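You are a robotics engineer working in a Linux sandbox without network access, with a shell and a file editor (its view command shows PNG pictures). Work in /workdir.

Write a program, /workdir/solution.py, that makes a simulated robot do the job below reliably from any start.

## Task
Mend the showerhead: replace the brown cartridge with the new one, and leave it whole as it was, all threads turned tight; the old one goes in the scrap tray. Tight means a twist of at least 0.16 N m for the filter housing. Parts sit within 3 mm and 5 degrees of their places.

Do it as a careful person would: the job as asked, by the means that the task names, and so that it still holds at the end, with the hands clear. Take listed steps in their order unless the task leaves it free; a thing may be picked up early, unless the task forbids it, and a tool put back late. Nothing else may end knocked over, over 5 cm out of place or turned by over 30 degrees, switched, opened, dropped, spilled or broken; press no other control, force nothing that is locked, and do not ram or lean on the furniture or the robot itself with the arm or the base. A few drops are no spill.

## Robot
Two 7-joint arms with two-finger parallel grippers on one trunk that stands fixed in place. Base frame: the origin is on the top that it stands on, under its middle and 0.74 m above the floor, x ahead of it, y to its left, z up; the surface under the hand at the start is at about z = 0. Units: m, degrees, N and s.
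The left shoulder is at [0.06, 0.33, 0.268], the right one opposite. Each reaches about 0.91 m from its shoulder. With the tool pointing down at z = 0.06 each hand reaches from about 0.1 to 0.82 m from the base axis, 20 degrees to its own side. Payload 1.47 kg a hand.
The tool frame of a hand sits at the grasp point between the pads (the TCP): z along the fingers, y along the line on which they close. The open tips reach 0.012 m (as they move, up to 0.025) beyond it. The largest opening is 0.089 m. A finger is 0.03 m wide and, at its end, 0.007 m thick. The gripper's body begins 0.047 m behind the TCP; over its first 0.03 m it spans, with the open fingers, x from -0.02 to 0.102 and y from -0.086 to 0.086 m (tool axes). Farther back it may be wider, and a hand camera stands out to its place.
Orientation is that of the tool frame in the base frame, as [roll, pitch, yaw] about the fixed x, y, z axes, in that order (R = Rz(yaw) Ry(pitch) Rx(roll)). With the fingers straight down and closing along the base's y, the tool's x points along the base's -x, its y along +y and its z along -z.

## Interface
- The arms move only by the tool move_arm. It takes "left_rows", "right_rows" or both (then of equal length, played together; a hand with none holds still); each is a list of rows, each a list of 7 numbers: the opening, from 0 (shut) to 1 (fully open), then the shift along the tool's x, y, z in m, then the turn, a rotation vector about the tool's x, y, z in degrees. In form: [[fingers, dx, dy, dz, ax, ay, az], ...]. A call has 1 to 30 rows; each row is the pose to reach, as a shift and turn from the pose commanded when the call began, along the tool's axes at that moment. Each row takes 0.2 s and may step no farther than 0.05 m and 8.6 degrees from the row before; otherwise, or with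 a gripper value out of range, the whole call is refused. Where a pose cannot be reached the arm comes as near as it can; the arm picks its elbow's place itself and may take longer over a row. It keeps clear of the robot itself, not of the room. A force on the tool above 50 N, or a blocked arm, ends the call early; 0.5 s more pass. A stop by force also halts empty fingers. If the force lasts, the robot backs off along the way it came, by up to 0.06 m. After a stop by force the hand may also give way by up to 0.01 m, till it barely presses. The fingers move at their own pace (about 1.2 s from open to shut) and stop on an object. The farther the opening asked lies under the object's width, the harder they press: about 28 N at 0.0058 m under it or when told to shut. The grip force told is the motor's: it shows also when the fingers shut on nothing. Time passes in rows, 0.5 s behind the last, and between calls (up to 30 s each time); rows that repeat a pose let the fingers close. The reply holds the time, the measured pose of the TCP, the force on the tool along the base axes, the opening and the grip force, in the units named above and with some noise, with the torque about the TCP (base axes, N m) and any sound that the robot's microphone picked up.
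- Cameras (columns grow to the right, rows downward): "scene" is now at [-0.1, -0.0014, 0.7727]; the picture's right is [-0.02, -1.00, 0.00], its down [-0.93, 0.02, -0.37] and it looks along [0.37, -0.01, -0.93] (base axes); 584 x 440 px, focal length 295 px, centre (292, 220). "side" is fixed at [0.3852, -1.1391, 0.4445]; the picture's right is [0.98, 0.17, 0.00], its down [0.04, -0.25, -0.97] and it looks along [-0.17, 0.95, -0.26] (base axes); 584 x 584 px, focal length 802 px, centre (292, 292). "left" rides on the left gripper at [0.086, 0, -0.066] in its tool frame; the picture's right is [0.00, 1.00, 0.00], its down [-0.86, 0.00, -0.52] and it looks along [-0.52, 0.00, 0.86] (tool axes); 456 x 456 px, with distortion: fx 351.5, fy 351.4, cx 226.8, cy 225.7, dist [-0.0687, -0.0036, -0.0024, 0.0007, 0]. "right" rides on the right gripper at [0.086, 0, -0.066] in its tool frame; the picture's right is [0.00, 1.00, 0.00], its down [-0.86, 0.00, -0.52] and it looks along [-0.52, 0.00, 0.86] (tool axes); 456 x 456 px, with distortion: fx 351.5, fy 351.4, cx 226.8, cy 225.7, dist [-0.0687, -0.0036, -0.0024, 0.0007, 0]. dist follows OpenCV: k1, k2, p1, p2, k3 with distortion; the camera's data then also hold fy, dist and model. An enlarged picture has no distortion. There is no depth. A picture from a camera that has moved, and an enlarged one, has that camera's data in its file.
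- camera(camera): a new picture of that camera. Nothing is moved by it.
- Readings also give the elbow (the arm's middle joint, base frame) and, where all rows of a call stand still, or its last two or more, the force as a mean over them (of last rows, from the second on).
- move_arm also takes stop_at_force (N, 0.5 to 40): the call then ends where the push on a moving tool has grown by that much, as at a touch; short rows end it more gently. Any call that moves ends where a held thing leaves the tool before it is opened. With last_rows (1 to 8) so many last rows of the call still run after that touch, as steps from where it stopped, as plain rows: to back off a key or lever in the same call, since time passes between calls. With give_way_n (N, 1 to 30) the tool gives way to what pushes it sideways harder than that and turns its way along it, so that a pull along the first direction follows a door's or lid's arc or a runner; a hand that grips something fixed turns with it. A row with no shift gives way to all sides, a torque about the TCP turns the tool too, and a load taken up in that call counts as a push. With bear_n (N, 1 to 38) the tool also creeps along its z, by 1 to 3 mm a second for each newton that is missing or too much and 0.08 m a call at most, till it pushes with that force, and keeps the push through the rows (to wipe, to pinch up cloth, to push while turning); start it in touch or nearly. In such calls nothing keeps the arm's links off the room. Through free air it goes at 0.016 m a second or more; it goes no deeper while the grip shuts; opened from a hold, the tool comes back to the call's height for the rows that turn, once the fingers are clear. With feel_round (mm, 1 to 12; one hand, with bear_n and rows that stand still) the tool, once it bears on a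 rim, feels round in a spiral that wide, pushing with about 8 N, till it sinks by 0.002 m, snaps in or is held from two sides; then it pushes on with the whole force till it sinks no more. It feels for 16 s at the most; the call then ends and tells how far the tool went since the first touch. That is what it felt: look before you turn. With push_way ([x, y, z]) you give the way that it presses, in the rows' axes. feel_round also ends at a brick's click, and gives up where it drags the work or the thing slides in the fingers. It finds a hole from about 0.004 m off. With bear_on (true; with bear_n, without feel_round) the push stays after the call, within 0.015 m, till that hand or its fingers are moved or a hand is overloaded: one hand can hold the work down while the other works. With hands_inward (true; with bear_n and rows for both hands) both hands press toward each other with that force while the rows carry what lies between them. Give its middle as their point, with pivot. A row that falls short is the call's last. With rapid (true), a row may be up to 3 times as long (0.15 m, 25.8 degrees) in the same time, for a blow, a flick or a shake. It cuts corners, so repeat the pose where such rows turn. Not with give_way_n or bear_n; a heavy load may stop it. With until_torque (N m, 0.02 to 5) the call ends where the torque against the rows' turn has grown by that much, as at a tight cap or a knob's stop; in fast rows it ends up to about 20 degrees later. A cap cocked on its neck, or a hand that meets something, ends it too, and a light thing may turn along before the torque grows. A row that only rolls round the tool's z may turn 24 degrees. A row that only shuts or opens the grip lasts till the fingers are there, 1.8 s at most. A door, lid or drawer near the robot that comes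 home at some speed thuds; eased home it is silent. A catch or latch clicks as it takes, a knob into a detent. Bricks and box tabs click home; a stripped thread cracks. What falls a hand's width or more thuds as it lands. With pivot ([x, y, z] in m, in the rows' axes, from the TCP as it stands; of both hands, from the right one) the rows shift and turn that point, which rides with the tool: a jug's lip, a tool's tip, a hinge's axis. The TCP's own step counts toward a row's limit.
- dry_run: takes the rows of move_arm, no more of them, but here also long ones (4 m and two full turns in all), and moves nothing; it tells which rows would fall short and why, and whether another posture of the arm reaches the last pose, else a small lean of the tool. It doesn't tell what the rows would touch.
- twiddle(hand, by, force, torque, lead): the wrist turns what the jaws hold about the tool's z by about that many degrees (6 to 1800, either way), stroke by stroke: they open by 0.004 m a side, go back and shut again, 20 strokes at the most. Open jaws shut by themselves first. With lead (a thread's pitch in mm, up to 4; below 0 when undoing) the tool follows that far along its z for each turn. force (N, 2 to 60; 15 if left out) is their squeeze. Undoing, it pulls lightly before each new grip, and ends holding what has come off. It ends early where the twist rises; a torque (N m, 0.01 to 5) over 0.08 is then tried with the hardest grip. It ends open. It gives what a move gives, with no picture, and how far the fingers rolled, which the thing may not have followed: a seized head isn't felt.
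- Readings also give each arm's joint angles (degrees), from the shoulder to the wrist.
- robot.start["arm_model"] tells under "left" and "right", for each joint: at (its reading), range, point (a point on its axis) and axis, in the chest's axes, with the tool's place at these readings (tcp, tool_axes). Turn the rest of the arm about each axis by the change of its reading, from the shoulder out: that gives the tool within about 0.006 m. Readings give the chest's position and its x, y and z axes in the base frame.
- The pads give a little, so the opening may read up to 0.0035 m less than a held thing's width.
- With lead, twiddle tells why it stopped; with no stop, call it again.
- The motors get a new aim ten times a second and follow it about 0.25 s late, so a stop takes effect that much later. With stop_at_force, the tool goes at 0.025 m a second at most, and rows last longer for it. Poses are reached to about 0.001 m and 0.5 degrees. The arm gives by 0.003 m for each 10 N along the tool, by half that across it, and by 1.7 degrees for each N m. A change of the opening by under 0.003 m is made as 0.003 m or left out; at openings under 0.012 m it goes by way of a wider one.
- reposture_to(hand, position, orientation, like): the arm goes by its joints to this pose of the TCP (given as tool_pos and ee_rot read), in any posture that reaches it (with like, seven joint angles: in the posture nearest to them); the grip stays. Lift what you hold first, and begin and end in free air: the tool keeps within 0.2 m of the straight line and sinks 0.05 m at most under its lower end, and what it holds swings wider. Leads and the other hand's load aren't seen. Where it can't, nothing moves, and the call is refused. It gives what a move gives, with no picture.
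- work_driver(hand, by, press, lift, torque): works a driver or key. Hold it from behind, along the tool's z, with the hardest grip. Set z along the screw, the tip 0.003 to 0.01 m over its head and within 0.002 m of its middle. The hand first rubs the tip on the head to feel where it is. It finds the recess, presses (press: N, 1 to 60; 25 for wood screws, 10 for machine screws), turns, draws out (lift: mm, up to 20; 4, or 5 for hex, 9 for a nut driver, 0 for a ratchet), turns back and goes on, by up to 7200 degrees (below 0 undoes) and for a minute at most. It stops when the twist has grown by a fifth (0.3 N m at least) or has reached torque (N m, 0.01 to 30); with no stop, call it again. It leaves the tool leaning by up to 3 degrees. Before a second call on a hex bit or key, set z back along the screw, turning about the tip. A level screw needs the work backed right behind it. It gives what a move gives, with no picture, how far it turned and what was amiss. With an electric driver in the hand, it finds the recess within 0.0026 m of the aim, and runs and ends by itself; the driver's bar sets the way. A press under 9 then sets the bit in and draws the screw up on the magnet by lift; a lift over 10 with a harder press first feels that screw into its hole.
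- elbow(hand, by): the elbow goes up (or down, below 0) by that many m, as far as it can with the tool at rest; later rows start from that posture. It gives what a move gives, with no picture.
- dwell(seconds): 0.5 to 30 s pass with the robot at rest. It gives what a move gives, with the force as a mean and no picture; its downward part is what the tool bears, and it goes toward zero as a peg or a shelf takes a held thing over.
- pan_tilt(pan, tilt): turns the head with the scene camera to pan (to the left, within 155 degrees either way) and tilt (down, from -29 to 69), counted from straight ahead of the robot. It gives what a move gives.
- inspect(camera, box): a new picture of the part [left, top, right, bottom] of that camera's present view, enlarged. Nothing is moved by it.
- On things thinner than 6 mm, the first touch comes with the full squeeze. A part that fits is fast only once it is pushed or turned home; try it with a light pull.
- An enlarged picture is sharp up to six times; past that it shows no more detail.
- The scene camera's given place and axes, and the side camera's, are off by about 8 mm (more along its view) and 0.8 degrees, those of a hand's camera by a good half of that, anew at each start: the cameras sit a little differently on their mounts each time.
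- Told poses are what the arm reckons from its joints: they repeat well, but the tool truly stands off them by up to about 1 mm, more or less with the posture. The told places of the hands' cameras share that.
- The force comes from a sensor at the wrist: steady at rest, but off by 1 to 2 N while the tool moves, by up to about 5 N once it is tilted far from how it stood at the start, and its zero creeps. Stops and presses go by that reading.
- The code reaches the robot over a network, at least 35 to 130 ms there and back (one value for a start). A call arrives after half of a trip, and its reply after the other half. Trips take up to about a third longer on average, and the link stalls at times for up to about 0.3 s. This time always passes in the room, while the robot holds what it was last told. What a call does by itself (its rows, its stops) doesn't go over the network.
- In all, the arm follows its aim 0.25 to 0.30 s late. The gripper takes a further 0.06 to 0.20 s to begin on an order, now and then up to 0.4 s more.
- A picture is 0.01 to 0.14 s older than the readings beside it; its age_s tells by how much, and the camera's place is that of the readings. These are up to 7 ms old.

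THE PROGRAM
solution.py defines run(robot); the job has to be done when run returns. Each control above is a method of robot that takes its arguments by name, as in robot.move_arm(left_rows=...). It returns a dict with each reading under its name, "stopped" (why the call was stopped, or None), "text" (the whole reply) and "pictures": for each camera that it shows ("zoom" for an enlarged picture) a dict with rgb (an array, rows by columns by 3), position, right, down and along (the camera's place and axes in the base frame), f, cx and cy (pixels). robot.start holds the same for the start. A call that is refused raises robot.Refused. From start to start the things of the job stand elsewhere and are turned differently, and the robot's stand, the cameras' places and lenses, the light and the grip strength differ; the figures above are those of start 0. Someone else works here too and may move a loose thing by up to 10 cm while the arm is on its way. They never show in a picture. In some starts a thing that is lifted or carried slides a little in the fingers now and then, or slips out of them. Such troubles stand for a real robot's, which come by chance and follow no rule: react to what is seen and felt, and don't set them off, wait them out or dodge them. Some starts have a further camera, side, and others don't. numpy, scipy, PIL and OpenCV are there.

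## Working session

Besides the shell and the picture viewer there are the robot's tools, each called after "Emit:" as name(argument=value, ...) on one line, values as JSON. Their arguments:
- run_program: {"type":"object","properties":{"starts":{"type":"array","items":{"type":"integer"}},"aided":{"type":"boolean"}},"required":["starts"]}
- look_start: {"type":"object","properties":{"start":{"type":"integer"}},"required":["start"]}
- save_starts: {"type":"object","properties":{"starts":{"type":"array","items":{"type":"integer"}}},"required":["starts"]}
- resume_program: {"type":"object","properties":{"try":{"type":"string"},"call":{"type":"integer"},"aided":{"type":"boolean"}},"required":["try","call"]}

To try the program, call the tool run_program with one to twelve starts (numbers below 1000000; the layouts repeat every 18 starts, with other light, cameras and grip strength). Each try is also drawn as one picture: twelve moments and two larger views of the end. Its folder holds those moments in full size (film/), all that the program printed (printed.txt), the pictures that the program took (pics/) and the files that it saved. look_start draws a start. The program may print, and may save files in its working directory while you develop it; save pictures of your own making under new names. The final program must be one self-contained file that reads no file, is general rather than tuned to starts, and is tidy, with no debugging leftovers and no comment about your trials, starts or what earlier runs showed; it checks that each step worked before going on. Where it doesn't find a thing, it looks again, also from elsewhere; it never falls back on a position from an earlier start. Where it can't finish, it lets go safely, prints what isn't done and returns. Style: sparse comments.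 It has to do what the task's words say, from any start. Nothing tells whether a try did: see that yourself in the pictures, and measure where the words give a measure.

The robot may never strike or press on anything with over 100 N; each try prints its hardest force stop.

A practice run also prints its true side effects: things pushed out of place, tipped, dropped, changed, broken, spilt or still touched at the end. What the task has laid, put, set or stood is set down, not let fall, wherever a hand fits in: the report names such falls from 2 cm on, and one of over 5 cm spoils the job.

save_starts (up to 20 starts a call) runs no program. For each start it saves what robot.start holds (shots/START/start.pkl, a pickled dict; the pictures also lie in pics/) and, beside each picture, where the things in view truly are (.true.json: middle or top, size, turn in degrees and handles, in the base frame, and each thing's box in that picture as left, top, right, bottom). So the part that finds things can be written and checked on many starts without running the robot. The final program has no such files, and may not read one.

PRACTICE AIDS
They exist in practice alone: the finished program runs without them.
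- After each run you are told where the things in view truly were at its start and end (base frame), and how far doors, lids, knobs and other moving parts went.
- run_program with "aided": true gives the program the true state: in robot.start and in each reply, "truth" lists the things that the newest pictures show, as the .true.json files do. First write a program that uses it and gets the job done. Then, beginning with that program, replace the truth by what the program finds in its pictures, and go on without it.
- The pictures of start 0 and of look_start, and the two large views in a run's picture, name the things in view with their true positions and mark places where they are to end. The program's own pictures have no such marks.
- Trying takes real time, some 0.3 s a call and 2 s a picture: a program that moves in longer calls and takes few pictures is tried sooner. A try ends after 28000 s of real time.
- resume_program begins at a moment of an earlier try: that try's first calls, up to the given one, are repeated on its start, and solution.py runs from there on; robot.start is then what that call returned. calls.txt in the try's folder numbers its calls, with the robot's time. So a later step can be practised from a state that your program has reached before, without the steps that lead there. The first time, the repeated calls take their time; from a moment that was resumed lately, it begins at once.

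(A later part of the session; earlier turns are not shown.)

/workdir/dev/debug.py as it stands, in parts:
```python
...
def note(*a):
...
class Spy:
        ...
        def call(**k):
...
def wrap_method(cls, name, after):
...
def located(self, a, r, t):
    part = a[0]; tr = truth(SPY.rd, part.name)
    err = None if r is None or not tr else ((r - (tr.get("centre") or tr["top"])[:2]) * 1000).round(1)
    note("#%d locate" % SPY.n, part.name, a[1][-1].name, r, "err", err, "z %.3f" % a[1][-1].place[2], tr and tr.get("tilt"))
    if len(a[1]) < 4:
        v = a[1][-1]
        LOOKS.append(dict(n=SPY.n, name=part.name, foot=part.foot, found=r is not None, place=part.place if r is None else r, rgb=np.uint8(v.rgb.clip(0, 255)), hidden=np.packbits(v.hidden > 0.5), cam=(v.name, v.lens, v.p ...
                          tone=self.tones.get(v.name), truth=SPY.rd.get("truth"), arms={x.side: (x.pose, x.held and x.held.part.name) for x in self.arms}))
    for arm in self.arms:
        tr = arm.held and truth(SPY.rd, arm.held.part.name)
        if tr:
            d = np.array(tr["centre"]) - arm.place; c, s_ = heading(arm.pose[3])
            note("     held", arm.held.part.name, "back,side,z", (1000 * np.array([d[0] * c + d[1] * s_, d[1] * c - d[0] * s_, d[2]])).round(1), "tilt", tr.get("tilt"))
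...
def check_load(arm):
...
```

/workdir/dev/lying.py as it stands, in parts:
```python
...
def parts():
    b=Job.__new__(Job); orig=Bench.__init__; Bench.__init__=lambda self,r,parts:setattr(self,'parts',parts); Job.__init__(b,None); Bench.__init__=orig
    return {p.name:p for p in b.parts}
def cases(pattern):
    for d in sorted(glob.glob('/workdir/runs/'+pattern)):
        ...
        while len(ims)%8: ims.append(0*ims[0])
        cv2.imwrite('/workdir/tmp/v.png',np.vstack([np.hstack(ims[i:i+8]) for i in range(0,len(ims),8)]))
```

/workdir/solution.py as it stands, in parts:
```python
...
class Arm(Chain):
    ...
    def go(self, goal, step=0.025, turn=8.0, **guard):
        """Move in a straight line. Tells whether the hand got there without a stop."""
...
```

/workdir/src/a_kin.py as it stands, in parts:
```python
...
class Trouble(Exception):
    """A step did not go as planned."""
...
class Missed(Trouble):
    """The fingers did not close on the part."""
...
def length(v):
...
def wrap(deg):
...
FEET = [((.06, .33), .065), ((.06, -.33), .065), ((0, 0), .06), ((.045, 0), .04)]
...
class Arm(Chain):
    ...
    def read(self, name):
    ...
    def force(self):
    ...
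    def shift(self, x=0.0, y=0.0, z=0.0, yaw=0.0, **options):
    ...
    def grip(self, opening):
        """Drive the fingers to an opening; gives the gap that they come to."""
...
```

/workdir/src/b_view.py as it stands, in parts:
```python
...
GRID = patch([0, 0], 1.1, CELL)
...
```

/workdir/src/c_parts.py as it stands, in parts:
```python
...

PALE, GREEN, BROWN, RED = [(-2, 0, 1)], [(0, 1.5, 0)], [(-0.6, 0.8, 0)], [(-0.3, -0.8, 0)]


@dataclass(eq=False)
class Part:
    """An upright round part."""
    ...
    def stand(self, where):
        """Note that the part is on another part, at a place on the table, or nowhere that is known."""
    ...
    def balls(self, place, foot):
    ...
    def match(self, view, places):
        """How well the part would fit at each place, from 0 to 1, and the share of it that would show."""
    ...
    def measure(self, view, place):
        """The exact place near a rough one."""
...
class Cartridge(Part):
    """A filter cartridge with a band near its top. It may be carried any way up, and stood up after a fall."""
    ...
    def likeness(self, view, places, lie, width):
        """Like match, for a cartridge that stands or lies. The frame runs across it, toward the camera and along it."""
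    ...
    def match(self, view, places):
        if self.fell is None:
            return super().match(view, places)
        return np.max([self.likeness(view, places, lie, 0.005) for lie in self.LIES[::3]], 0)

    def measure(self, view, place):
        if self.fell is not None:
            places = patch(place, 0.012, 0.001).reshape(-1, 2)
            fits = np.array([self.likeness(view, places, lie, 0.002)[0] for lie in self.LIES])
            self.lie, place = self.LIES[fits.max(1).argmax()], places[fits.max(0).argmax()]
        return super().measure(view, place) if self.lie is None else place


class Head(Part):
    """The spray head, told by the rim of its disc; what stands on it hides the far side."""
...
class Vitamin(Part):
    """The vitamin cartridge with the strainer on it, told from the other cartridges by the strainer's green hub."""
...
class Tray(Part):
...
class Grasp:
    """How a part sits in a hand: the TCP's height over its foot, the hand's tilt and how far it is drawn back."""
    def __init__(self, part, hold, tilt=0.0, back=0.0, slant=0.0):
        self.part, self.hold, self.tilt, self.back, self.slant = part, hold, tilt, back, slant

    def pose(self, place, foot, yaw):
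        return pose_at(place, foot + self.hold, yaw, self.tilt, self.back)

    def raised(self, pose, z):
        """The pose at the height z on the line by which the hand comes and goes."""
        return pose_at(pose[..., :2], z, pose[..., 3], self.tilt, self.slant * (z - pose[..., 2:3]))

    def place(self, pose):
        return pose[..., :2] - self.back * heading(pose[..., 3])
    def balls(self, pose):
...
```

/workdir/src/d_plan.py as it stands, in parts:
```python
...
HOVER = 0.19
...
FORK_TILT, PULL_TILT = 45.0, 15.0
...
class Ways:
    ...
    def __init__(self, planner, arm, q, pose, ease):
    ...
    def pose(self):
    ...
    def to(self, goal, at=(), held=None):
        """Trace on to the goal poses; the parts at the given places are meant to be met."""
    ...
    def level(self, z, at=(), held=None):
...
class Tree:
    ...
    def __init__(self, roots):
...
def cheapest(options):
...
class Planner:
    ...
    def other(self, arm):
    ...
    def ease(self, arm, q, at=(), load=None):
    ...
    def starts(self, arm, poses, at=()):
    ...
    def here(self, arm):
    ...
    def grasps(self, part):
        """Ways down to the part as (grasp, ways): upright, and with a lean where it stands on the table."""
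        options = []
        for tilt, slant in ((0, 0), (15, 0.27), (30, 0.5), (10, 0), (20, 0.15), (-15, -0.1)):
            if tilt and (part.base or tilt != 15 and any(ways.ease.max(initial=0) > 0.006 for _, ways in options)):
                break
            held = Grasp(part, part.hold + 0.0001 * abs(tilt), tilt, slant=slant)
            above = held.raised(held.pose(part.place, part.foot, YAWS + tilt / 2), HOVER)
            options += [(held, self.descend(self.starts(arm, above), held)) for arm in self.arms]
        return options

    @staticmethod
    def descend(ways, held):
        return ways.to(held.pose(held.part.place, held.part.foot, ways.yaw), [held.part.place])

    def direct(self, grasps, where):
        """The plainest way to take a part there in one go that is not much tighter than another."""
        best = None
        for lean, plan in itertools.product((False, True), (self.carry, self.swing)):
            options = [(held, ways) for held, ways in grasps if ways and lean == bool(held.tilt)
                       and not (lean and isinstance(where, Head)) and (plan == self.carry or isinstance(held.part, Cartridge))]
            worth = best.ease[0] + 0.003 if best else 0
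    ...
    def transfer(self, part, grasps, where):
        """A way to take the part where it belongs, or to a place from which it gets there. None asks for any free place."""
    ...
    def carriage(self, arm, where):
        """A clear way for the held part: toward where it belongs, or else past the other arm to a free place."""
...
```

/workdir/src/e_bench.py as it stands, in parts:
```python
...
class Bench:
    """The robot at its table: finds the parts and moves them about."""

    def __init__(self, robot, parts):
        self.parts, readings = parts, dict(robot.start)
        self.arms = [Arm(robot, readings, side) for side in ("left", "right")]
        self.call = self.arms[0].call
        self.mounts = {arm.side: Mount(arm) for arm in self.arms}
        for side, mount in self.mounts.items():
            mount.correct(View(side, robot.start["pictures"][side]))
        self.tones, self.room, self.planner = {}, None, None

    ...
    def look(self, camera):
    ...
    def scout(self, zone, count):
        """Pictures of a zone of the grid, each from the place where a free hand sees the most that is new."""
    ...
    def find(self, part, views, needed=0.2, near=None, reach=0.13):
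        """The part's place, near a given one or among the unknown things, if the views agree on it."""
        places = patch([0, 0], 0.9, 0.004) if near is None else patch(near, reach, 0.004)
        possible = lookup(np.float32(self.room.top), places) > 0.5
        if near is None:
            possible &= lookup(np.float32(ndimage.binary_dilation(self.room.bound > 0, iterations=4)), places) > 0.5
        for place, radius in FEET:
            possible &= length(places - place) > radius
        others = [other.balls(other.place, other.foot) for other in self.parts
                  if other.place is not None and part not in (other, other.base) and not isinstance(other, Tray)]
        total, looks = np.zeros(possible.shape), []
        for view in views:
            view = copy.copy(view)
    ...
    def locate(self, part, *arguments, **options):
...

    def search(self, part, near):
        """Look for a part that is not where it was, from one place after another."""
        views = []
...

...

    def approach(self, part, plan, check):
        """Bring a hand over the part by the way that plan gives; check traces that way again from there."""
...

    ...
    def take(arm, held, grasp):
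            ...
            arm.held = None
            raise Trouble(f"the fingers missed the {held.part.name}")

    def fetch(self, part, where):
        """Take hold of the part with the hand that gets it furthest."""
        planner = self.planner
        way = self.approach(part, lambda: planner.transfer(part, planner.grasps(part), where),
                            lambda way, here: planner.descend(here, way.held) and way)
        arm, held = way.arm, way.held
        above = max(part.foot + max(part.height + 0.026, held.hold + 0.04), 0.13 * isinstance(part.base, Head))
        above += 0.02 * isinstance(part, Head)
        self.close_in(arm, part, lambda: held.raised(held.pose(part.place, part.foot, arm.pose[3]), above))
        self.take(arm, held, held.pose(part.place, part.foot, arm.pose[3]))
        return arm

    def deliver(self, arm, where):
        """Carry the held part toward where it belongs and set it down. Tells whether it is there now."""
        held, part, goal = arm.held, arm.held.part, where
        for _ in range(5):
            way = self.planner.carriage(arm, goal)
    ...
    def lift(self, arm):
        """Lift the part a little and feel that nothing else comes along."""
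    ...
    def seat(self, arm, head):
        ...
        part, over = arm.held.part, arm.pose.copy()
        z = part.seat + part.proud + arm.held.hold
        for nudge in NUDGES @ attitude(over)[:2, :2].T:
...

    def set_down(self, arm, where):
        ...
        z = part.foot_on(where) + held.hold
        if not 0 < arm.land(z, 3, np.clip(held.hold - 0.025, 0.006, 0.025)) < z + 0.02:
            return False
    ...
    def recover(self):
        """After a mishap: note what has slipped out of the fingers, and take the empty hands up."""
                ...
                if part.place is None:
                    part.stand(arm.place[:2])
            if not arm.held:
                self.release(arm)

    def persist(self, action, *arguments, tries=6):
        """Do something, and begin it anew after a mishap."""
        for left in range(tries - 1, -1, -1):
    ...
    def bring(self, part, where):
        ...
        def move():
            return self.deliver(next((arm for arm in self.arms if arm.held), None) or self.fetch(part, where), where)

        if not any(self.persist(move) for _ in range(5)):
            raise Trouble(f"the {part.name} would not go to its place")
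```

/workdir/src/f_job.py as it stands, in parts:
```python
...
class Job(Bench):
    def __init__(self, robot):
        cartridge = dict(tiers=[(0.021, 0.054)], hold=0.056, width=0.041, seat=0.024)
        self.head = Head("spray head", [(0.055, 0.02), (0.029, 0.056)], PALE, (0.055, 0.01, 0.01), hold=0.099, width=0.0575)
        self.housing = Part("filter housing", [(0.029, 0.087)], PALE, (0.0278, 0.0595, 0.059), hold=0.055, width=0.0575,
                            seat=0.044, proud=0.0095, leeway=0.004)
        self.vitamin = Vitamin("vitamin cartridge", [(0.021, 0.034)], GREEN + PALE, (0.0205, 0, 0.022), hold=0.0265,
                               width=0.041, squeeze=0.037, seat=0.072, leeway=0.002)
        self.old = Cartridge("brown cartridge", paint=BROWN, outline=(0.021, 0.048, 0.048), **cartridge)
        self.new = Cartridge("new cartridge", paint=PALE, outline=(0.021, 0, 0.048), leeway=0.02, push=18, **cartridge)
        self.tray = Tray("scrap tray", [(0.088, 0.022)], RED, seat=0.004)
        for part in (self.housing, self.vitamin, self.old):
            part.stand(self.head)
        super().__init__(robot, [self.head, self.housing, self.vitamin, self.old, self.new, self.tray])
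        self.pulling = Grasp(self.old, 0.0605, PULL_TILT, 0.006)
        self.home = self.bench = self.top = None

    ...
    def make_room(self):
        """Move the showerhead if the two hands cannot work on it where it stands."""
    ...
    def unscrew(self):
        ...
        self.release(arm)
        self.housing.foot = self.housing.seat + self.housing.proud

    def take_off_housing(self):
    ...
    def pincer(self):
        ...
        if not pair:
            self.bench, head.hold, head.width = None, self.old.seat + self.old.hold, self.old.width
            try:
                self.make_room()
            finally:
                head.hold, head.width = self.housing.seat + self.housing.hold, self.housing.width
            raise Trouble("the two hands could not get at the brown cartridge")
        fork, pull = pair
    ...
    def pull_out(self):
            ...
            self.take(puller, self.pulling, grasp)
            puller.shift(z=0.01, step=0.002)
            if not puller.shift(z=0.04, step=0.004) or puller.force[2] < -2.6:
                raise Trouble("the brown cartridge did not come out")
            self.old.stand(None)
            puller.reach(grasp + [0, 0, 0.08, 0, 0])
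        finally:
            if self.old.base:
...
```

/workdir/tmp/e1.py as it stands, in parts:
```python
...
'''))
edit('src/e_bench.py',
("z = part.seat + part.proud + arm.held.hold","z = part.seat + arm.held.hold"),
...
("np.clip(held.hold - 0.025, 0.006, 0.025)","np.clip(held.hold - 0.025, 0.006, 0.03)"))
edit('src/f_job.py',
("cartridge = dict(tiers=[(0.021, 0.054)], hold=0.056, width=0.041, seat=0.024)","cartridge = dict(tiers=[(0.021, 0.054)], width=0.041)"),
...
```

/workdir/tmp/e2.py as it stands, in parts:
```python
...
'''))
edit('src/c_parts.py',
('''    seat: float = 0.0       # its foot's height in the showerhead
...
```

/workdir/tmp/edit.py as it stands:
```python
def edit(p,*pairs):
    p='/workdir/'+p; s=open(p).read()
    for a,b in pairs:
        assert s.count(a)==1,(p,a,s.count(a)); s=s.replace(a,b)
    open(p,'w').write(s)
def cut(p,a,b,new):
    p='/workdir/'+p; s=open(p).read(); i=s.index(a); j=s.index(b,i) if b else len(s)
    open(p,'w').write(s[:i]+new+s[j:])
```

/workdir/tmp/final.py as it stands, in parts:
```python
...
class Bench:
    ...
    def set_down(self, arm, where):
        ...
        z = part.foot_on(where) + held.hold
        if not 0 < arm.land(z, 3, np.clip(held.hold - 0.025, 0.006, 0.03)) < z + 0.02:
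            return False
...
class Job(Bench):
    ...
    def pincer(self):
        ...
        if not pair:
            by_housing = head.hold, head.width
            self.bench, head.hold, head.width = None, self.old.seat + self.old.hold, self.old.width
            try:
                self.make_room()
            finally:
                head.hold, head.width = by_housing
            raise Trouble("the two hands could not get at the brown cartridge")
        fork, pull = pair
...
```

```bash
cd /workdir && cat > tmp/e3.py <<'EOF'
import sys; sys.path.insert(0,'/workdir/tmp')
from edit import *
edit('src/c_parts.py',
('''PALE, GREEN, BROWN, RED = [(-2, 0, 1)], [(0, 1.5, 0)], [(-0.6, 0.8, 0)], [(-0.3, -0.8, 0)]
''','''PALE, GREEN, BROWN, RED = [(-2, 0, 1)], [(0, 1.5, 0)], [(-0.6, 0.8, 0)], [(-0.3, -0.8, 0)]
COLLAR = 0.079  # the TCP's height at which the fingertips reach the top of the spray head
'''))
edit('src/d_plan.py',
('''            held = Grasp(part, part.hold + 0.0001 * abs(tilt), tilt, slant=slant)
''','''            hold = max(part.hold, COLLAR - part.foot) if part.base else part.hold
            held = Grasp(part, hold + 0.0001 * abs(tilt), tilt, slant=slant)
'''),
('''    @staticmethod
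    def descend(ways, held):
''','''    def pickup(self, part):
        """A way down to a lying cartridge, with a lean that leaves the hand a quarter turn to make."""
        found = []
        for (tilt, side), arm in itertools.product(((30, 1), (20, 1), (-55, -1), (-47, -1)), self.arms):
            held = Grasp(part, 0.031, tilt, 0.012 * side, slant=tilt / 70)
            above = held.raised(held.pose(part.place, 0, part.lie + 90 - 90 * side + np.array([-5, 0, 5])), HOVER)
            found.append(self.descend(self.starts(arm, above), held))
            found[-1].held = held
        return cheapest(found)

    @staticmethod
    def descend(ways, held):
'''))
cut('src/e_bench.py','    def __init__(self, robot, parts):','        self.arms = [Arm','''    def __init__(self, robot):
        cartridge = dict(tiers=[(0.021, 0.054)], hold=0.042, width=0.041, seat=0.024)
        self.head = Head("spray head", [(0.055, 0.02), (0.029, 0.056)], PALE, (0.055, 0.01, 0.01), hold=0.099, width=0.0575)
        self.housing = Part("filter housing", [(0.029, 0.087)], PALE, (0.0278, 0.0595, 0.059), hold=0.055, width=0.0575,
                            seat=0.0535, leeway=0.004)
        self.vitamin = Vitamin("vitamin cartridge", [(0.021, 0.034)], GREEN + PALE, (0.0205, 0, 0.022), hold=0.0265,
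                               width=0.041, squeeze=0.037, seat=0.072, leeway=0.002)
        self.old = Cartridge("brown cartridge", paint=BROWN, outline=(0.021, 0.048, 0.048), **cartridge)
        self.new = Cartridge("new cartridge", paint=PALE, outline=(0.021, 0, 0.048), leeway=0.013, push=18, **cartridge)
        self.tray = Tray("scrap tray", [(0.088, 0.022)], RED, seat=0.004)
        self.parts = [self.head, self.housing, self.vitamin, self.old, self.new, self.tray]
        for part in (self.housing, self.vitamin, self.old):
            part.stand(self.head)
        readings = dict(robot.start)
''')
cut('src/e_bench.py','        for place, radius in FEET:\n            possible','        total, looks =','''        others = [other for other in self.parts if other.place is not None and part not in (other, other.base)
                  and (part, other) != (self.old, self.tray)]
        for place, radius in FEET + [(other.place, min(other.radius, 0.055) + 0.012) for other in others]:
            possible &= length(places - place) > radius
        others = [other.balls(other.place, other.foot) for other in others if other is not self.tray]
''')
cut('src/e_bench.py','    def search(self, part, near):','    def approach(','''    def search(self, part, near, needed):
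        """Look for a part that is not where it was, from one place after another and then farther afield."""
        for reach in (0.25, 0.6):
            views = []
            for view in self.scout(self.room.top & (length(GRID - near) < 0.8 * reach), 8):
                views = views[-2:] + [view]
                if self.locate(part, views, needed, near, reach):
                    return
            needed = 0.6
        raise Trouble(f"the {part.name} was lost")

    def sight(self, arm, part):
        """Measure where the part is, or what it stands on. Tells whether that is still as it was."""
        part = part.base or part
        place, lie = part.place, part.lie
        if not self.locate(part, [self.look(arm.side)], near=place):
            self.search(part, place, 0.3)
            return False
        alike = part.lie is lie if None in (lie, part.lie) else abs(wrap(part.lie - lie)) < 15
        return alike and length(part.place - place) < 0.015

''')
edit('src/e_bench.py',
('''            raise Trouble(f"the fingers missed the {held.part.name}")
''','''            raise Missed(f"the fingers missed the {held.part.name}")
        held.part.fell = held.part.lie = None
'''),
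('''        way = self.approach(part, lambda: planner.transfer(part, planner.grasps(part), where),
                            lambda way, here: planner.descend(here, way.held) and way)
        arm, held = way.arm, way.held
''','''        way = self.approach(
            part, lambda: planner.transfer(part, planner.grasps(part), where) if part.lie is None else planner.pickup(part),
            lambda way, here: planner.descend(here, way.held) and way)
        arm, held, lying = way.arm, way.held, part.lie is not None
'''),
('''        self.take(arm, held, held.pose(part.place, part.foot, arm.pose[3]))
        return arm
''','''        self.take(arm, held, held.pose(part.place, part.foot, arm.pose[3]))
        if lying:
            self.lift(arm)
            arm.reach(held.raised(arm.pose, HOVER))
            arm.held = held.righted()
        return arm
'''),
("z = part.seat + part.proud + arm.held.hold","z = max(part.seat + arm.held.hold, COLLAR)"),
("np.clip(held.hold - 0.025, 0.006, 0.025)","np.clip(held.hold - 0.025, 0.006, 0.03)"),
('''                    part.stand(arm.place[:2])
''','''                    part.fell = arm.place[:2]
'''),
('''    def persist(self, action, *arguments, tries=6):
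''','''    def retrieve(self, part, where):
        """Take up a part that has slipped out of the fingers: by touch if it fell over the head, else by looking for it."""
        if part is not self.head and length(part.fell - self.head.place) < 0.03:
            part.stand(self.head)
            with suppress(Missed):
                return self.fetch(part, None)
            part.stand(None)
            self.recover()
        if part.place is None:
            self.search(part, part.fell, 0.6)
        if part.lie is not None and where is self.tray and length(part.place - self.tray.place) < 0.07:
            part.stand(self.tray)
            return None
        return self.fetch(part, where)

    def persist(self, action, *arguments, tries=8):
'''),
('''            return self.deliver(next((arm for arm in self.arms if arm.held), None) or self.fetch(part, where), where)
''','''            arm = next((arm for arm in self.arms if arm.held), None)
            arm = arm or (self.fetch if part.fell is None else self.retrieve)(part, where)
            if not arm:
                return True
            # After an awkward grasp, the part is first stood on the table.
            if where is not None and (arm.held.turned or part.base is where):
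                self.deliver(arm, None)
                return False
            return self.deliver(arm, where)
'''))
edit('src/c_parts.py',
('''        self.part, self.hold, self.tilt, self.back, self.slant = part, hold, tilt, back, slant
''','''        self.part, self.hold, self.tilt, self.back, self.slant = part, hold, tilt, back, slant
        self.turned = False

    def righted(self):
        """The same grasp on a lying cartridge, with the hand turned so that the cartridge stands."""
        side = np.sign(self.back)
        held = Grasp(self.part, 0.024 + abs(self.back), self.tilt - 90 * side, side * (self.part.radius - self.hold))
        held.turned = True
        return held
'''))
cut('src/f_job.py','        cartridge = dict(tiers','        self.pulling =','''        super().__init__(robot)
''')
edit('src/f_job.py',
("        self.housing.foot = self.housing.seat + self.housing.proud\n",""),
("""            self.bench, head.hold, head.width = None, self.old.seat + self.old.hold, self.old.width
            try:
                self.make_room()
            finally:
                head.hold, head.width = self.housing.seat + self.housing.hold, self.housing.width
""","""            by_housing = head.hold, head.width
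            self.bench, head.hold, head.width = None, COLLAR, self.old.width
            try:
                self.make_room()
            finally:
                head.hold, head.width = by_housing
"""),
("""            puller.shift(z=0.01, step=0.002)
            if not""","""            puller.shift(z=0.017, step=0.002)
            if puller.force[2] > -10:
                # It stays where it is in its socket, which allows a deeper grasp.
                deeper = Grasp(self.old, self.pulling.hold + grasp[2] - puller.place[2], PULL_TILT, self.pulling.back)
                puller.held = None
                puller.grip(0.06)
                self.take(puller, deeper, grasp)
            if not"""),
("puller.shift(z=0.04, step=0.004) or","puller.level(grasp[2] + 0.05, step=0.004) or"),
("""            puller.reach(grasp + [0, 0, 0.08, 0, 0])
""","""            puller.reach(grasp + [0, 0, 0.065, 0, 0])
"""))
EOF
python tmp/e3.py; python - <<'EOF'
import re
p='/workdir/dev/lying.py'; s=open(p).read()
s=s.replace("""    b=Job.__new__(Job); orig=Bench.__init__; Bench.__init__=lambda self,r,parts:setattr(self,'parts',parts); Job.__init__(b,None); Bench.__init__=orig
""","""    b=Job.__new__(Job)
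    with suppress(AttributeError): Bench.__init__(b,None)
""")
open(p,'w').write(s)
EOF
dev/mk.sh; time python dev/lying.py 039_start60 041_start60 '037_start4*' | tail -60
```

```text
1767 tmp/final.py
LYING 039_start60/f0.0 new z0.49 slope 14 fit 1.00 lie 100 err [-0.3 -3.3]
LYING 039_start60/f0.1 new z0.51 slope 9 fit 0.92 lie 110 err [-1.3 -4.3]
LYING 039_start60/f0.2 new z0.47 slope 28 fit 1.00 lie 100 err [-1.3 -2.3]
LYING 039_start60/f0.3 new z0.48 slope 21 fit 0.93 lie 100 err [-0.3 -3.3]
LYING 039_start60/f0.4 new z0.48 slope 26 fit 0.93 lie 110 err [ 0.7 -3.3]
LYING 041_start60#502 new z0.25 slope 9 fit 1.00 lie 110 err [ 2.7 -1.3]
LYING 041_start60#509 new z0.50 slope 6 fit 1.00 lie 110 err [ 2.7 -4.3]
LYING 041_start60#513 new z0.41 slope 19 fit 1.00 lie 110 err [ 1.7 -4.3]
LYING 041_start60#520 new z0.25 slope 45 fit 1.00 lie 120 err [ 3.7 -4.3]
WRONG 037_start41#387 new z0.16 slope 21 fit 0.62 lie 330 err [11.7 -9.3]
WRONG 037_start47#379 bro z0.26 slope 20 fit 0.44 lie 110 err [-1.3  1.7]
WRONG 037_start47#381 bro z0.16 slope 32 fit 0.45 lie 110 err [-0.3 -2.3]
upright slope 10 20 7 fit [50.4 51.  52.3] err [1.1 1.5 1.6]
upright slope 20 35 29 fit [51.  55.2 71.4] err [1.1 1.6 2.3]
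upright slope 35 90 21 fit [72.5 82.3 92.3] err [1.5 2.6 3. ]
real	0m11.066s
user	0m11.017s
sys	0m0.218s
```

```bash
cd /workdir && cat > tmp/e4.py <<'EOF'
import sys; sys.path.insert(0,'/workdir/tmp')
from edit import *
edit('src/c_parts.py',
('''        if self.fell is None:
            return super().match(view, places)
        return np.max([self.likeness(view, places, lie, 0.005) for lie in self.LIES[::3]], 0)
''','''        lying = [] if self.fell is None else [self.likeness(view, places, lie, 0.005) for lie in self.LIES[1::3]]
        return np.max([super().match(view, places), *lying], 0)
'''),
('''            self.lie, place = self.LIES[fits.max(1).argmax()], places[fits.max(0).argmax()]
        return super().measure(view, place) if self.lie is None else place
''','''            fits[0] += 0.15
            self.lie = self.LIES[fits.max(1).argmax()]
        return super().measure(view, place) if self.lie is None else places[fits.max(0).argmax()]
'''),
("self.tilt - 90 * side, side","np.clip(self.tilt - 90 * side, -60, 35), side"))
edit('src/d_plan.py',("((30, 1), (20, 1), (-55, -1), (-47, -1))","((30, 1), (18, 1), (-55, -1), (-43, -1))"))
edit('src/e_bench.py',
("if part is not self.head and length(part.fell - self.head.place) < 0.03:","if part is not self.head and part.spot is None and length(part.fell - self.head.place) < 0.03:"),
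("for _ in range(5)):\n            raise Trouble(f\"the {part.name} would not","for _ in range(8)):\n            raise Trouble(f\"the {part.name} would not"))
EOF
python tmp/e4.py; cat > dev/topple.py <<'EOF'

# ---- practice only: let the cartridges fall on purpose, to exercise the recovery
import os
RNG = np.random.default_rng(os.getpid() + int(time.time()))
PLAN = {"brown cartridge": list(RNG.choice(["head", "mid"], 1)) + ["mid"], "new cartridge": ["start", str(RNG.choice(["head", "mid"]))]}
_deliver = Bench.deliver
def deliver(self, arm, where):
    part = arm.held.part
    if PLAN.get(part.name) and isinstance(where, Part):
        kind = PLAN[part.name].pop(0)
        way = self.planner.carriage(arm, where)
        if way and not way.onward:
            if part.place is not None: self.lift(arm)
            n = 1 if kind == "start" or (kind == "head" and part is self.old) else 2 if kind == "mid" else 3
            for pose in way.stops[0, 1:1 + n]: arm.reach(pose, step=0.02)
            if kind != "head":
                z = arm.held.hold + 0.025
                for tilt, zz in itertools.product(RNG.permutation([-52, 45]), (z, z + 0.03, arm.pose[2])):
                    goal = arm.pose * [1, 1, 0, 1, 0] + [0, 0, zz, 0, arm.held.tilt + tilt]
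                    if self.planner.here(arm).to(goal[None], (), arm.held): arm.go(goal); break
            note("#%d DROPPED" % SPY.n, part.name, kind, arm.pose)
            arm.grip(0.055); arm.call("dwell", seconds=3); arm.grip(0)
            arm.check_load()
    return _deliver(self, arm, where)
Bench.deliver = deliver
wrap_method(Planner, "pickup", lambda s, a, r, t: note("#%d pickup" % SPY.n, a[0].lie, r and (r.arm.side, r.held.tilt, "ease %.3f" % r.ease[0]), "%.1fs" % t))
class Done(Exception): pass
def put_on_vitamin(self): raise Trouble("test over")
Job.put_on_vitamin = put_on_vitamin
EOF
sed -i 's/"err", err, "z %.3f" % a\[1\]\[-1\].place\[2\], tr and tr.get("tilt"))/"err", err, "z %.3f" % a[1][-1].place[2], tr and tr.get("tilt"), *([] if part.fell is None else ["lie", part.lie, "%.1fs" % t]))/' dev/debug.py; dev/mk.sh dev/topple.py; grep -c '"lie", part.lie' solution.py; python dev/lying.py 039_start60 041_start60 '037_start4*' | tail -8; cat dev/simall.sh
```

```text
1767 tmp/final.py
1
LYING 039_start60/f0.4 new z0.48 slope 26 fit 0.93 lie 110 err [ 0.7 -3.3]
LYING 041_start60#502 new z0.25 slope 9 fit 0.93 lie 110 err [ 2.7 -1.3]
LYING 041_start60#509 new z0.50 slope 6 fit 1.00 lie 110 err [ 2.7 -4.3]
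LYING 041_start60#513 new z0.41 slope 19 fit 1.00 lie 110 err [ 1.7 -4.3]
LYING 041_start60#520 new z0.25 slope 45 fit 1.00 lie 120 err [ 3.7 -4.3]
upright slope 10 20 7 fit [89.4 92.4 95.4] err [1.1 1.5 1.6]
upright slope 20 35 32 fit [84.6 91.6 98.6] err [1.1 1.6 2.3]
upright slope 35 90 21 fit [77.8 79.3 99.7] err [1.5 2.6 3. ]
#!/bin/bash
cd /workdir/dev; export OMP_NUM_THREADS=1 OPENBLAS_NUM_THREADS=1; rm -f ../tmp/fail_*.pkl ../tmp/sim_*.txt
echo ${@:-0 1 2 3 4 5 6 7 8 9 10 11 12 13 14 15 16 17} | tr ' ' '\n' | xargs -P2 -I{} sh -c 'timeout 400 python sim.py {} > ../tmp/sim_{}.txt 2>&1'
for n in ${@:-0 1 2 3 4 5 6 7 8 9 10 11 12 13 14 15 16 17}; do sed 's/array//g; s/  */ /g' ../tmp/sim_$n.txt | cut -c1-190 | uniq | head -14; done
```

Emit:
run_program(starts=[60,39,45,47,52,43,41,42], aided=true)

```text
start 60: the program ran to its end; ended at 525 s after 370 calls; force stops 0; side effects: none; picture: runs/042_start60/film.png
truly, at the start (base frame, m): spray head middle [0.181, -0.111, 0.028], turned -30.0 degrees; new cartridge middle [0.183, -0.36, 0.027], turned -92.0 degrees; filter housing middle [0.181, -0.111, 0.088], turned -30.0 degrees; scrap tray top [0.125, 0.106, 0.004], turned -95.0 degrees; leaflet middle [0.471, -0.222, 0.133], turned -98.0 degrees; pen pot middle [0.365, 0.13, 0.05], turned -97.0 degrees; face tissues box middle [0.585, -0.73, 0.06], turned -81.0 degrees
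truly, at the end (base frame, m): spray head middle [0.182, -0.111, 0.028], turned -10.0 degrees; new cartridge middle [0.21, -0.184, 0.021], turned -52.0 degrees; vitamin cartridge middle [0.279, -0.17, 0.012], turned 5.0 degrees; strainer middle [0.279, -0.17, 0.026], turned 4.0 degrees; filter housing middle [0.039, -0.139, 0.044], turned 119.0 degrees; brown cartridge middle [0.125, 0.109, 0.031], turned -178.0 degrees; scrap tray top [0.125, 0.106, 0.004], turned -95.0 degrees; leaflet middle [0.471, -0.222, 0.133], turned -98.0 degrees; scrap tray middle [0.125, 0.106, 0.011], turned -95.0 degrees; pen pot middle [0.365, 0.13, 0.05], turned -97.0 degrees
#324 Trying again: the new cartridge slipped out of the fingers.
#340 Trying again: no hand can get at the new cartridge.
#344 Trying again: no hand can get at the new cartridge.
#348 Trying again: no hand can get at the new cartridge.
#352 Trying again: no hand can get at the new cartridge.
#356 Trying again: no hand can get at the new cartridge.
#360 Trying again: no hand can get at the new cartridge.
#364 Stopped: no hand can get at the new cartridge.

start 39: the program ran to its end; ended at 460 s after 339 calls; force stops 0; side effects: none; picture: runs/042_start39/film.png
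truly, at the start (base frame, m): spray head middle [0.109, -0.151, 0.028], turned -122.0 degrees; new cartridge middle [0.254, -0.403, 0.027], turned 122.0 degrees; filter housing middle [0.109, -0.151, 0.088], turned -122.0 degrees; scrap tray top [0.211, 0.051, 0.004], turned -57.0 degrees; leaflet middle [0.469, -0.258, 0.133], turned -96.0 degrees; pen pot middle [0.365, 0.03, 0.05], turned -97.0 degrees; scrap tray middle [0.211, 0.051, 0.011], turned -57.0 degrees; face tissues box middle [0.585, -0.83, 0.06], turned -81.0 degrees
truly, at the end (base frame, m): spray head middle [0.114, -0.144, 0.028], turned -97.0 degrees; new cartridge middle [0.248, -0.365, 0.027], turned 128.0 degrees; vitamin cartridge middle [0.219, -0.169, 0.012], turned -99.0 degrees; strainer middle [0.219, -0.169, 0.026], turned -99.0 degrees; filter housing middle [0.22, -0.258, 0.044], turned 2.0 degrees; brown cartridge middle [0.212, 0.05, 0.031], turned -40.0 degrees; scrap tray top [0.211, 0.051, 0.004], turned -57.0 degrees; pen pot middle [0.365, 0.03, 0.05], turned -97.0 degrees; pen pot middle [0.585, 0.33, 0.05], turned -99.0 degrees; scrap tray middle [0.211, 0.051, 0.011], turned -57.0 degrees; leaflet middle [0.469, -0.258, 0.133], turned -96.0 degrees
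#294 Trying again: the new cartridge slipped out of the fingers.
#309 Trying again: no hand can get at the new cartridge.
#313 Trying again: no hand can get at the new cartridge.
#317 Trying again: no hand can get at the new cartridge.
#321 Trying again: no hand can get at the new cartridge.
#325 Trying again: no hand can get at the new cartridge.
#329 Trying again: no hand can get at the new cartridge.
#333 Stopped: no hand can get at the new cartridge.

start 45: the program ran to its end; ended at 626 s after 437 calls; force stops 0; side effects: none; picture: runs/042_start45/film.png
truly, at the start (base frame, m): spray head middle [0.157, -0.002, 0.028], turned 125.0 degrees; new cartridge middle [0.073, 0.169, 0.027], turned 23.0 degrees; filter housing middle [0.157, -0.002, 0.088], turned 125.0 degrees; scrap tray top [0.034, -0.188, 0.004], turned 90.0 degrees
truly, at the end (base frame, m): spray head middle [0.154, -0.005, 0.028], turned 145.0 degrees; new cartridge middle [0.154, -0.005, 0.051], turned 126.0 degrees; vitamin cartridge middle [0.191, 0.159, 0.012], turned 157.0 degrees; strainer middle [0.191, 0.159, 0.026], turned 159.0 degrees; filter housing middle [0.22, -0.14, 0.044], turned -85.0 degrees; brown cartridge middle [0.033, -0.19, 0.031], turned -12.0 degrees; scrap tray top [0.034, -0.188, 0.004], turned 90.0 degrees; scrap tray middle [0.034, -0.188, 0.011], turned 90.0 degrees; leaflet middle [-0.204, 0.083, 0.133], turned 86.0 degrees
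#299 Trying again: the new cartridge slipped out of the fingers.
#431 Stopped: test over.

start 47: the program ran to its end; ended at 573 s after 373 calls; force stops 0; side effects: none; picture: runs/042_start47/film.png
truly, at the start (base frame, m): spray head middle [0.161, -0.027, 0.028], turned -90.0 degrees; new cartridge middle [0.182, -0.245, 0.027], turned -173.0 degrees; filter housing middle [0.161, -0.027, 0.088], turned -90.0 degrees; scrap tray top [0.227, 0.148, 0.004], turned -90.0 degrees; pen pot middle [0.365, 0.13, 0.05], turned -97.0 degrees; leaflet middle [0.473, -0.22, 0.133], turned -108.0 degrees; scrap tray middle [0.227, 0.148, 0.011], turned -90.0 degrees
truly, at the end (base frame, m): spray head middle [0.161, -0.027, 0.028], turned -75.0 degrees; new cartridge middle [0.182, -0.245, 0.027], turned -173.0 degrees; vitamin cartridge middle [0.31, -0.02, 0.012], turned -148.0 degrees; strainer middle [0.31, -0.019, 0.026], turned -153.0 degrees; filter housing middle [0.04, -0.141, 0.044], turned 71.0 degrees; brown cartridge middle [0.261, 0.011, 0.021], turned -100.0 degrees; scrap tray top [0.227, 0.148, 0.004], turned -90.0 degrees; pen pot middle [0.365, 0.13, 0.05], turned -97.0 degrees; scrap tray middle [0.227, 0.148, 0.011], turned -90.0 degrees; leaflet middle [0.473, -0.22, 0.133], turned -108.0 degrees; pen pot middle [0.585, 0.43, 0.05], turned -99.0 degrees
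#237 Trying again: the two hands did not get to the brown cartridge.
#259 Trying again: the left arm found no route.
#321 Trying again: the brown cartridge slipped out of the fingers.
#343 Trying again: the brown cartridge has moved.
#347 Trying again: no hand can get at the brown cartridge.
#351 Trying again: no hand can get at the brown cartridge.
#355 Trying again: no hand can get at the brown cartridge.
#359 Trying again: no hand can get at the brown cartridge.
#363 Trying again: no hand can get at the brown cartridge.
#367 Stopped: no hand can get at the brown cartridge.

start 52: the program ran to its end; ended at 611 s after 437 calls; force stops 0; side effects: none; picture: runs/042_start52/film.png
truly, at the start (base frame, m): spray head middle [0.214, 0.213, 0.028], turned -123.0 degrees; new cartridge middle [0.158, -0.033, 0.027], turned -68.0 degrees; filter housing middle [0.214, 0.213, 0.088], turned -123.0 degrees; scrap tray top [0.181, 0.484, 0.004], turned -65.0 degrees; pen pot middle [0.365, 0.53, 0.05], turned -97.0 degrees; leaflet middle [0.461, 0.244, 0.133], turned -91.0 degrees; scrap tray middle [0.181, 0.484, 0.011], turned -65.0 degrees; face tissues box middle [0.585, -0.33, 0.06], turned -81.0 degrees; pen pot middle [0.585, 0.83, 0.05], turned -99.0 degrees
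truly, at the end (base frame, m): spray head middle [0.214, 0.214, 0.028], turned -117.0 degrees; new cartridge middle [0.255, 0.12, 0.027], turned 123.0 degrees; vitamin cartridge middle [0.041, 0.16, 0.012], turned 159.0 degrees; strainer middle [0.041, 0.16, 0.026], turned 159.0 degrees; filter housing middle [0.249, 0.34, 0.044], turned 61.0 degrees; scrap tray top [0.181, 0.484, 0.004], turned -65.0 degrees; leaflet middle [0.461, 0.244, 0.133], turned -91.0 degrees
#295 Trying again: the new cartridge slipped out of the fingers.
#384 Trying again: the new cartridge slipped out of the fingers.
#407 Trying again: the new cartridge has moved.
#411 Trying again: no hand can get at the new cartridge.
#415 Trying again: no hand can get at the new cartridge.
#419 Trying again: no hand can get at the new cartridge.
#423 Trying again: no hand can get at the new cartridge.
#427 Trying again: no hand can get at the new cartridge.
#431 Stopped: no hand can get at the new cartridge.

start 43: the program ran to its end; ended at 440 s after 296 calls; force stops 0; side effects: sf spent was dropped, not set down; picture: runs/042_start43/film.png
truly, at the start (base frame, m): spray head middle [0.128, 0.04, 0.028], turned 108.0 degrees; new cartridge middle [0.046, 0.152, 0.027], turned -88.0 degrees; filter housing middle [0.128, 0.04, 0.088], turned 108.0 degrees; scrap tray top [0.079, -0.189, 0.004], turned 87.0 degrees
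truly, at the end (base frame, m): spray head middle [0.127, 0.041, 0.028], turned 130.0 degrees; new cartridge middle [0.046, 0.152, 0.027], turned -88.0 degrees; vitamin cartridge middle [0.131, 0.16, 0.012], turned 142.0 degrees; strainer middle [0.131, 0.16, 0.026], turned 142.0 degrees; filter housing middle [0.223, -0.049, 0.044], turned -131.0 degrees; brown cartridge middle [0.126, 0.041, 0.074], turned 130.0 degrees; scrap tray top [0.079, -0.189, 0.004], turned 87.0 degrees; scrap tray middle [0.079, -0.189, 0.011], turned 87.0 degrees; leaflet middle [-0.184, 0.104, 0.133], turned 91.0 degrees; pen pot middle [-0.115, -0.18, 0.05], turned 83.0 degrees
#267 Trying again: the brown cartridge slipped out of the fingers.
#290 Stopped: the brown cartridge is still fast.

start 41: the program ran to its end; ended at 802 s after 589 calls; force stops 0; side effects: sf housing on the floor; picture: runs/042_start41/film.png
truly, at the start (base frame, m): spray head middle [0.049, 0.172, 0.028], turned -120.0 degrees; new cartridge middle [0.154, 0.02, 0.027], turned -168.0 degrees; filter housing middle [0.049, 0.172, 0.088], turned -120.0 degrees; scrap tray top [0.29, 0.368, 0.004], turned -118.0 degrees; pen pot middle [0.421, 0.187, 0.05], turned -142.0 degrees; leaflet middle [0.277, -0.089, 0.133], turned -140.0 degrees; scrap tray middle [0.29, 0.368, 0.011], turned -118.0 degrees; pen pot middle [0.788, 0.244, 0.05], turned -144.0 degrees
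truly, at the end (base frame, m): spray head middle [0.049, 0.171, 0.028], turned -100.0 degrees; new cartridge middle [0.154, 0.02, 0.027], turned -168.0 degrees; vitamin cartridge middle [0.049, 0.171, 0.084], turned -100.0 degrees; strainer middle [0.049, 0.171, 0.098], turned -100.0 degrees; filter housing middle [-0.239, 1.203, -0.711], turned 5.0 degrees; brown cartridge middle [0.049, 0.171, 0.051], turned -100.0 degrees; scrap tray top [0.29, 0.368, 0.004], turned -118.0 degrees; leaflet middle [0.277, -0.089, 0.133], turned -140.0 degrees; pen pot middle [0.421, 0.187, 0.05], turned -142.0 degrees
#207 Trying again: the filter housing slipped out of the fingers.
#307 Trying again: the filter housing was lost.
#389 Trying again: the filter housing was lost.
#464 Trying again: the filter housing was lost.
#548 Trying again: the filter housing was lost.
#575 Trying again: no hand can get at the filter housing.
#579 Trying again: no hand can get at the filter housing.
#583 Stopped: no hand can get at the filter housing.

start 42: the program ran to its end; ended at 568 s after 396 calls; force stops 0; side effects: none; picture: runs/042_start42/film.png
truly, at the start (base frame, m): spray head middle [0.181, -0.111, 0.028], turned -30.0 degrees; new cartridge middle [0.183, -0.36, 0.027], turned -92.0 degrees; filter housing middle [0.181, -0.111, 0.088], turned -30.0 degrees; scrap tray top [0.125, 0.106, 0.004], turned -95.0 degrees; leaflet middle [0.471, -0.222, 0.133], turned -98.0 degrees; pen pot middle [0.365, 0.13, 0.05], turned -97.0 degrees; face tissues box middle [0.585, -0.73, 0.06], turned -81.0 degrees; scrap tray middle [0.125, 0.106, 0.011], turned -95.0 degrees
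truly, at the end (base frame, m): spray head middle [0.183, -0.11, 0.028], turned -12.0 degrees; new cartridge middle [0.292, -0.266, 0.021], turned 33.0 degrees; vitamin cartridge middle [0.04, -0.169, 0.012], turned -23.0 degrees; strainer middle [0.039, -0.169, 0.026], turned -23.0 degrees; filter housing middle [0.245, -0.23, 0.044], turned 130.0 degrees; brown cartridge middle [0.125, 0.106, 0.031], turned -180.0 degrees; scrap tray top [0.125, 0.106, 0.004], turned -95.0 degrees; leaflet middle [0.471, -0.222, 0.133], turned -98.0 degrees; pen pot middle [0.585, 0.43, 0.05], turned -99.0 degrees; pen pot middle [0.365, 0.13, 0.05], turned -97.0 degrees
#354 Trying again: the new cartridge slipped out of the fingers.
#366 Trying again: no hand can get at the new cartridge.
#370 Trying again: no hand can get at the new cartridge.
#374 Trying again: no hand can get at the new cartridge.
#378 Trying again: no hand can get at the new cartridge.
#382 Trying again: no hand can get at the new cartridge.
#386 Trying again: no hand can get at the new cartridge.
#390 Stopped: no hand can get at the new cartridge.
```

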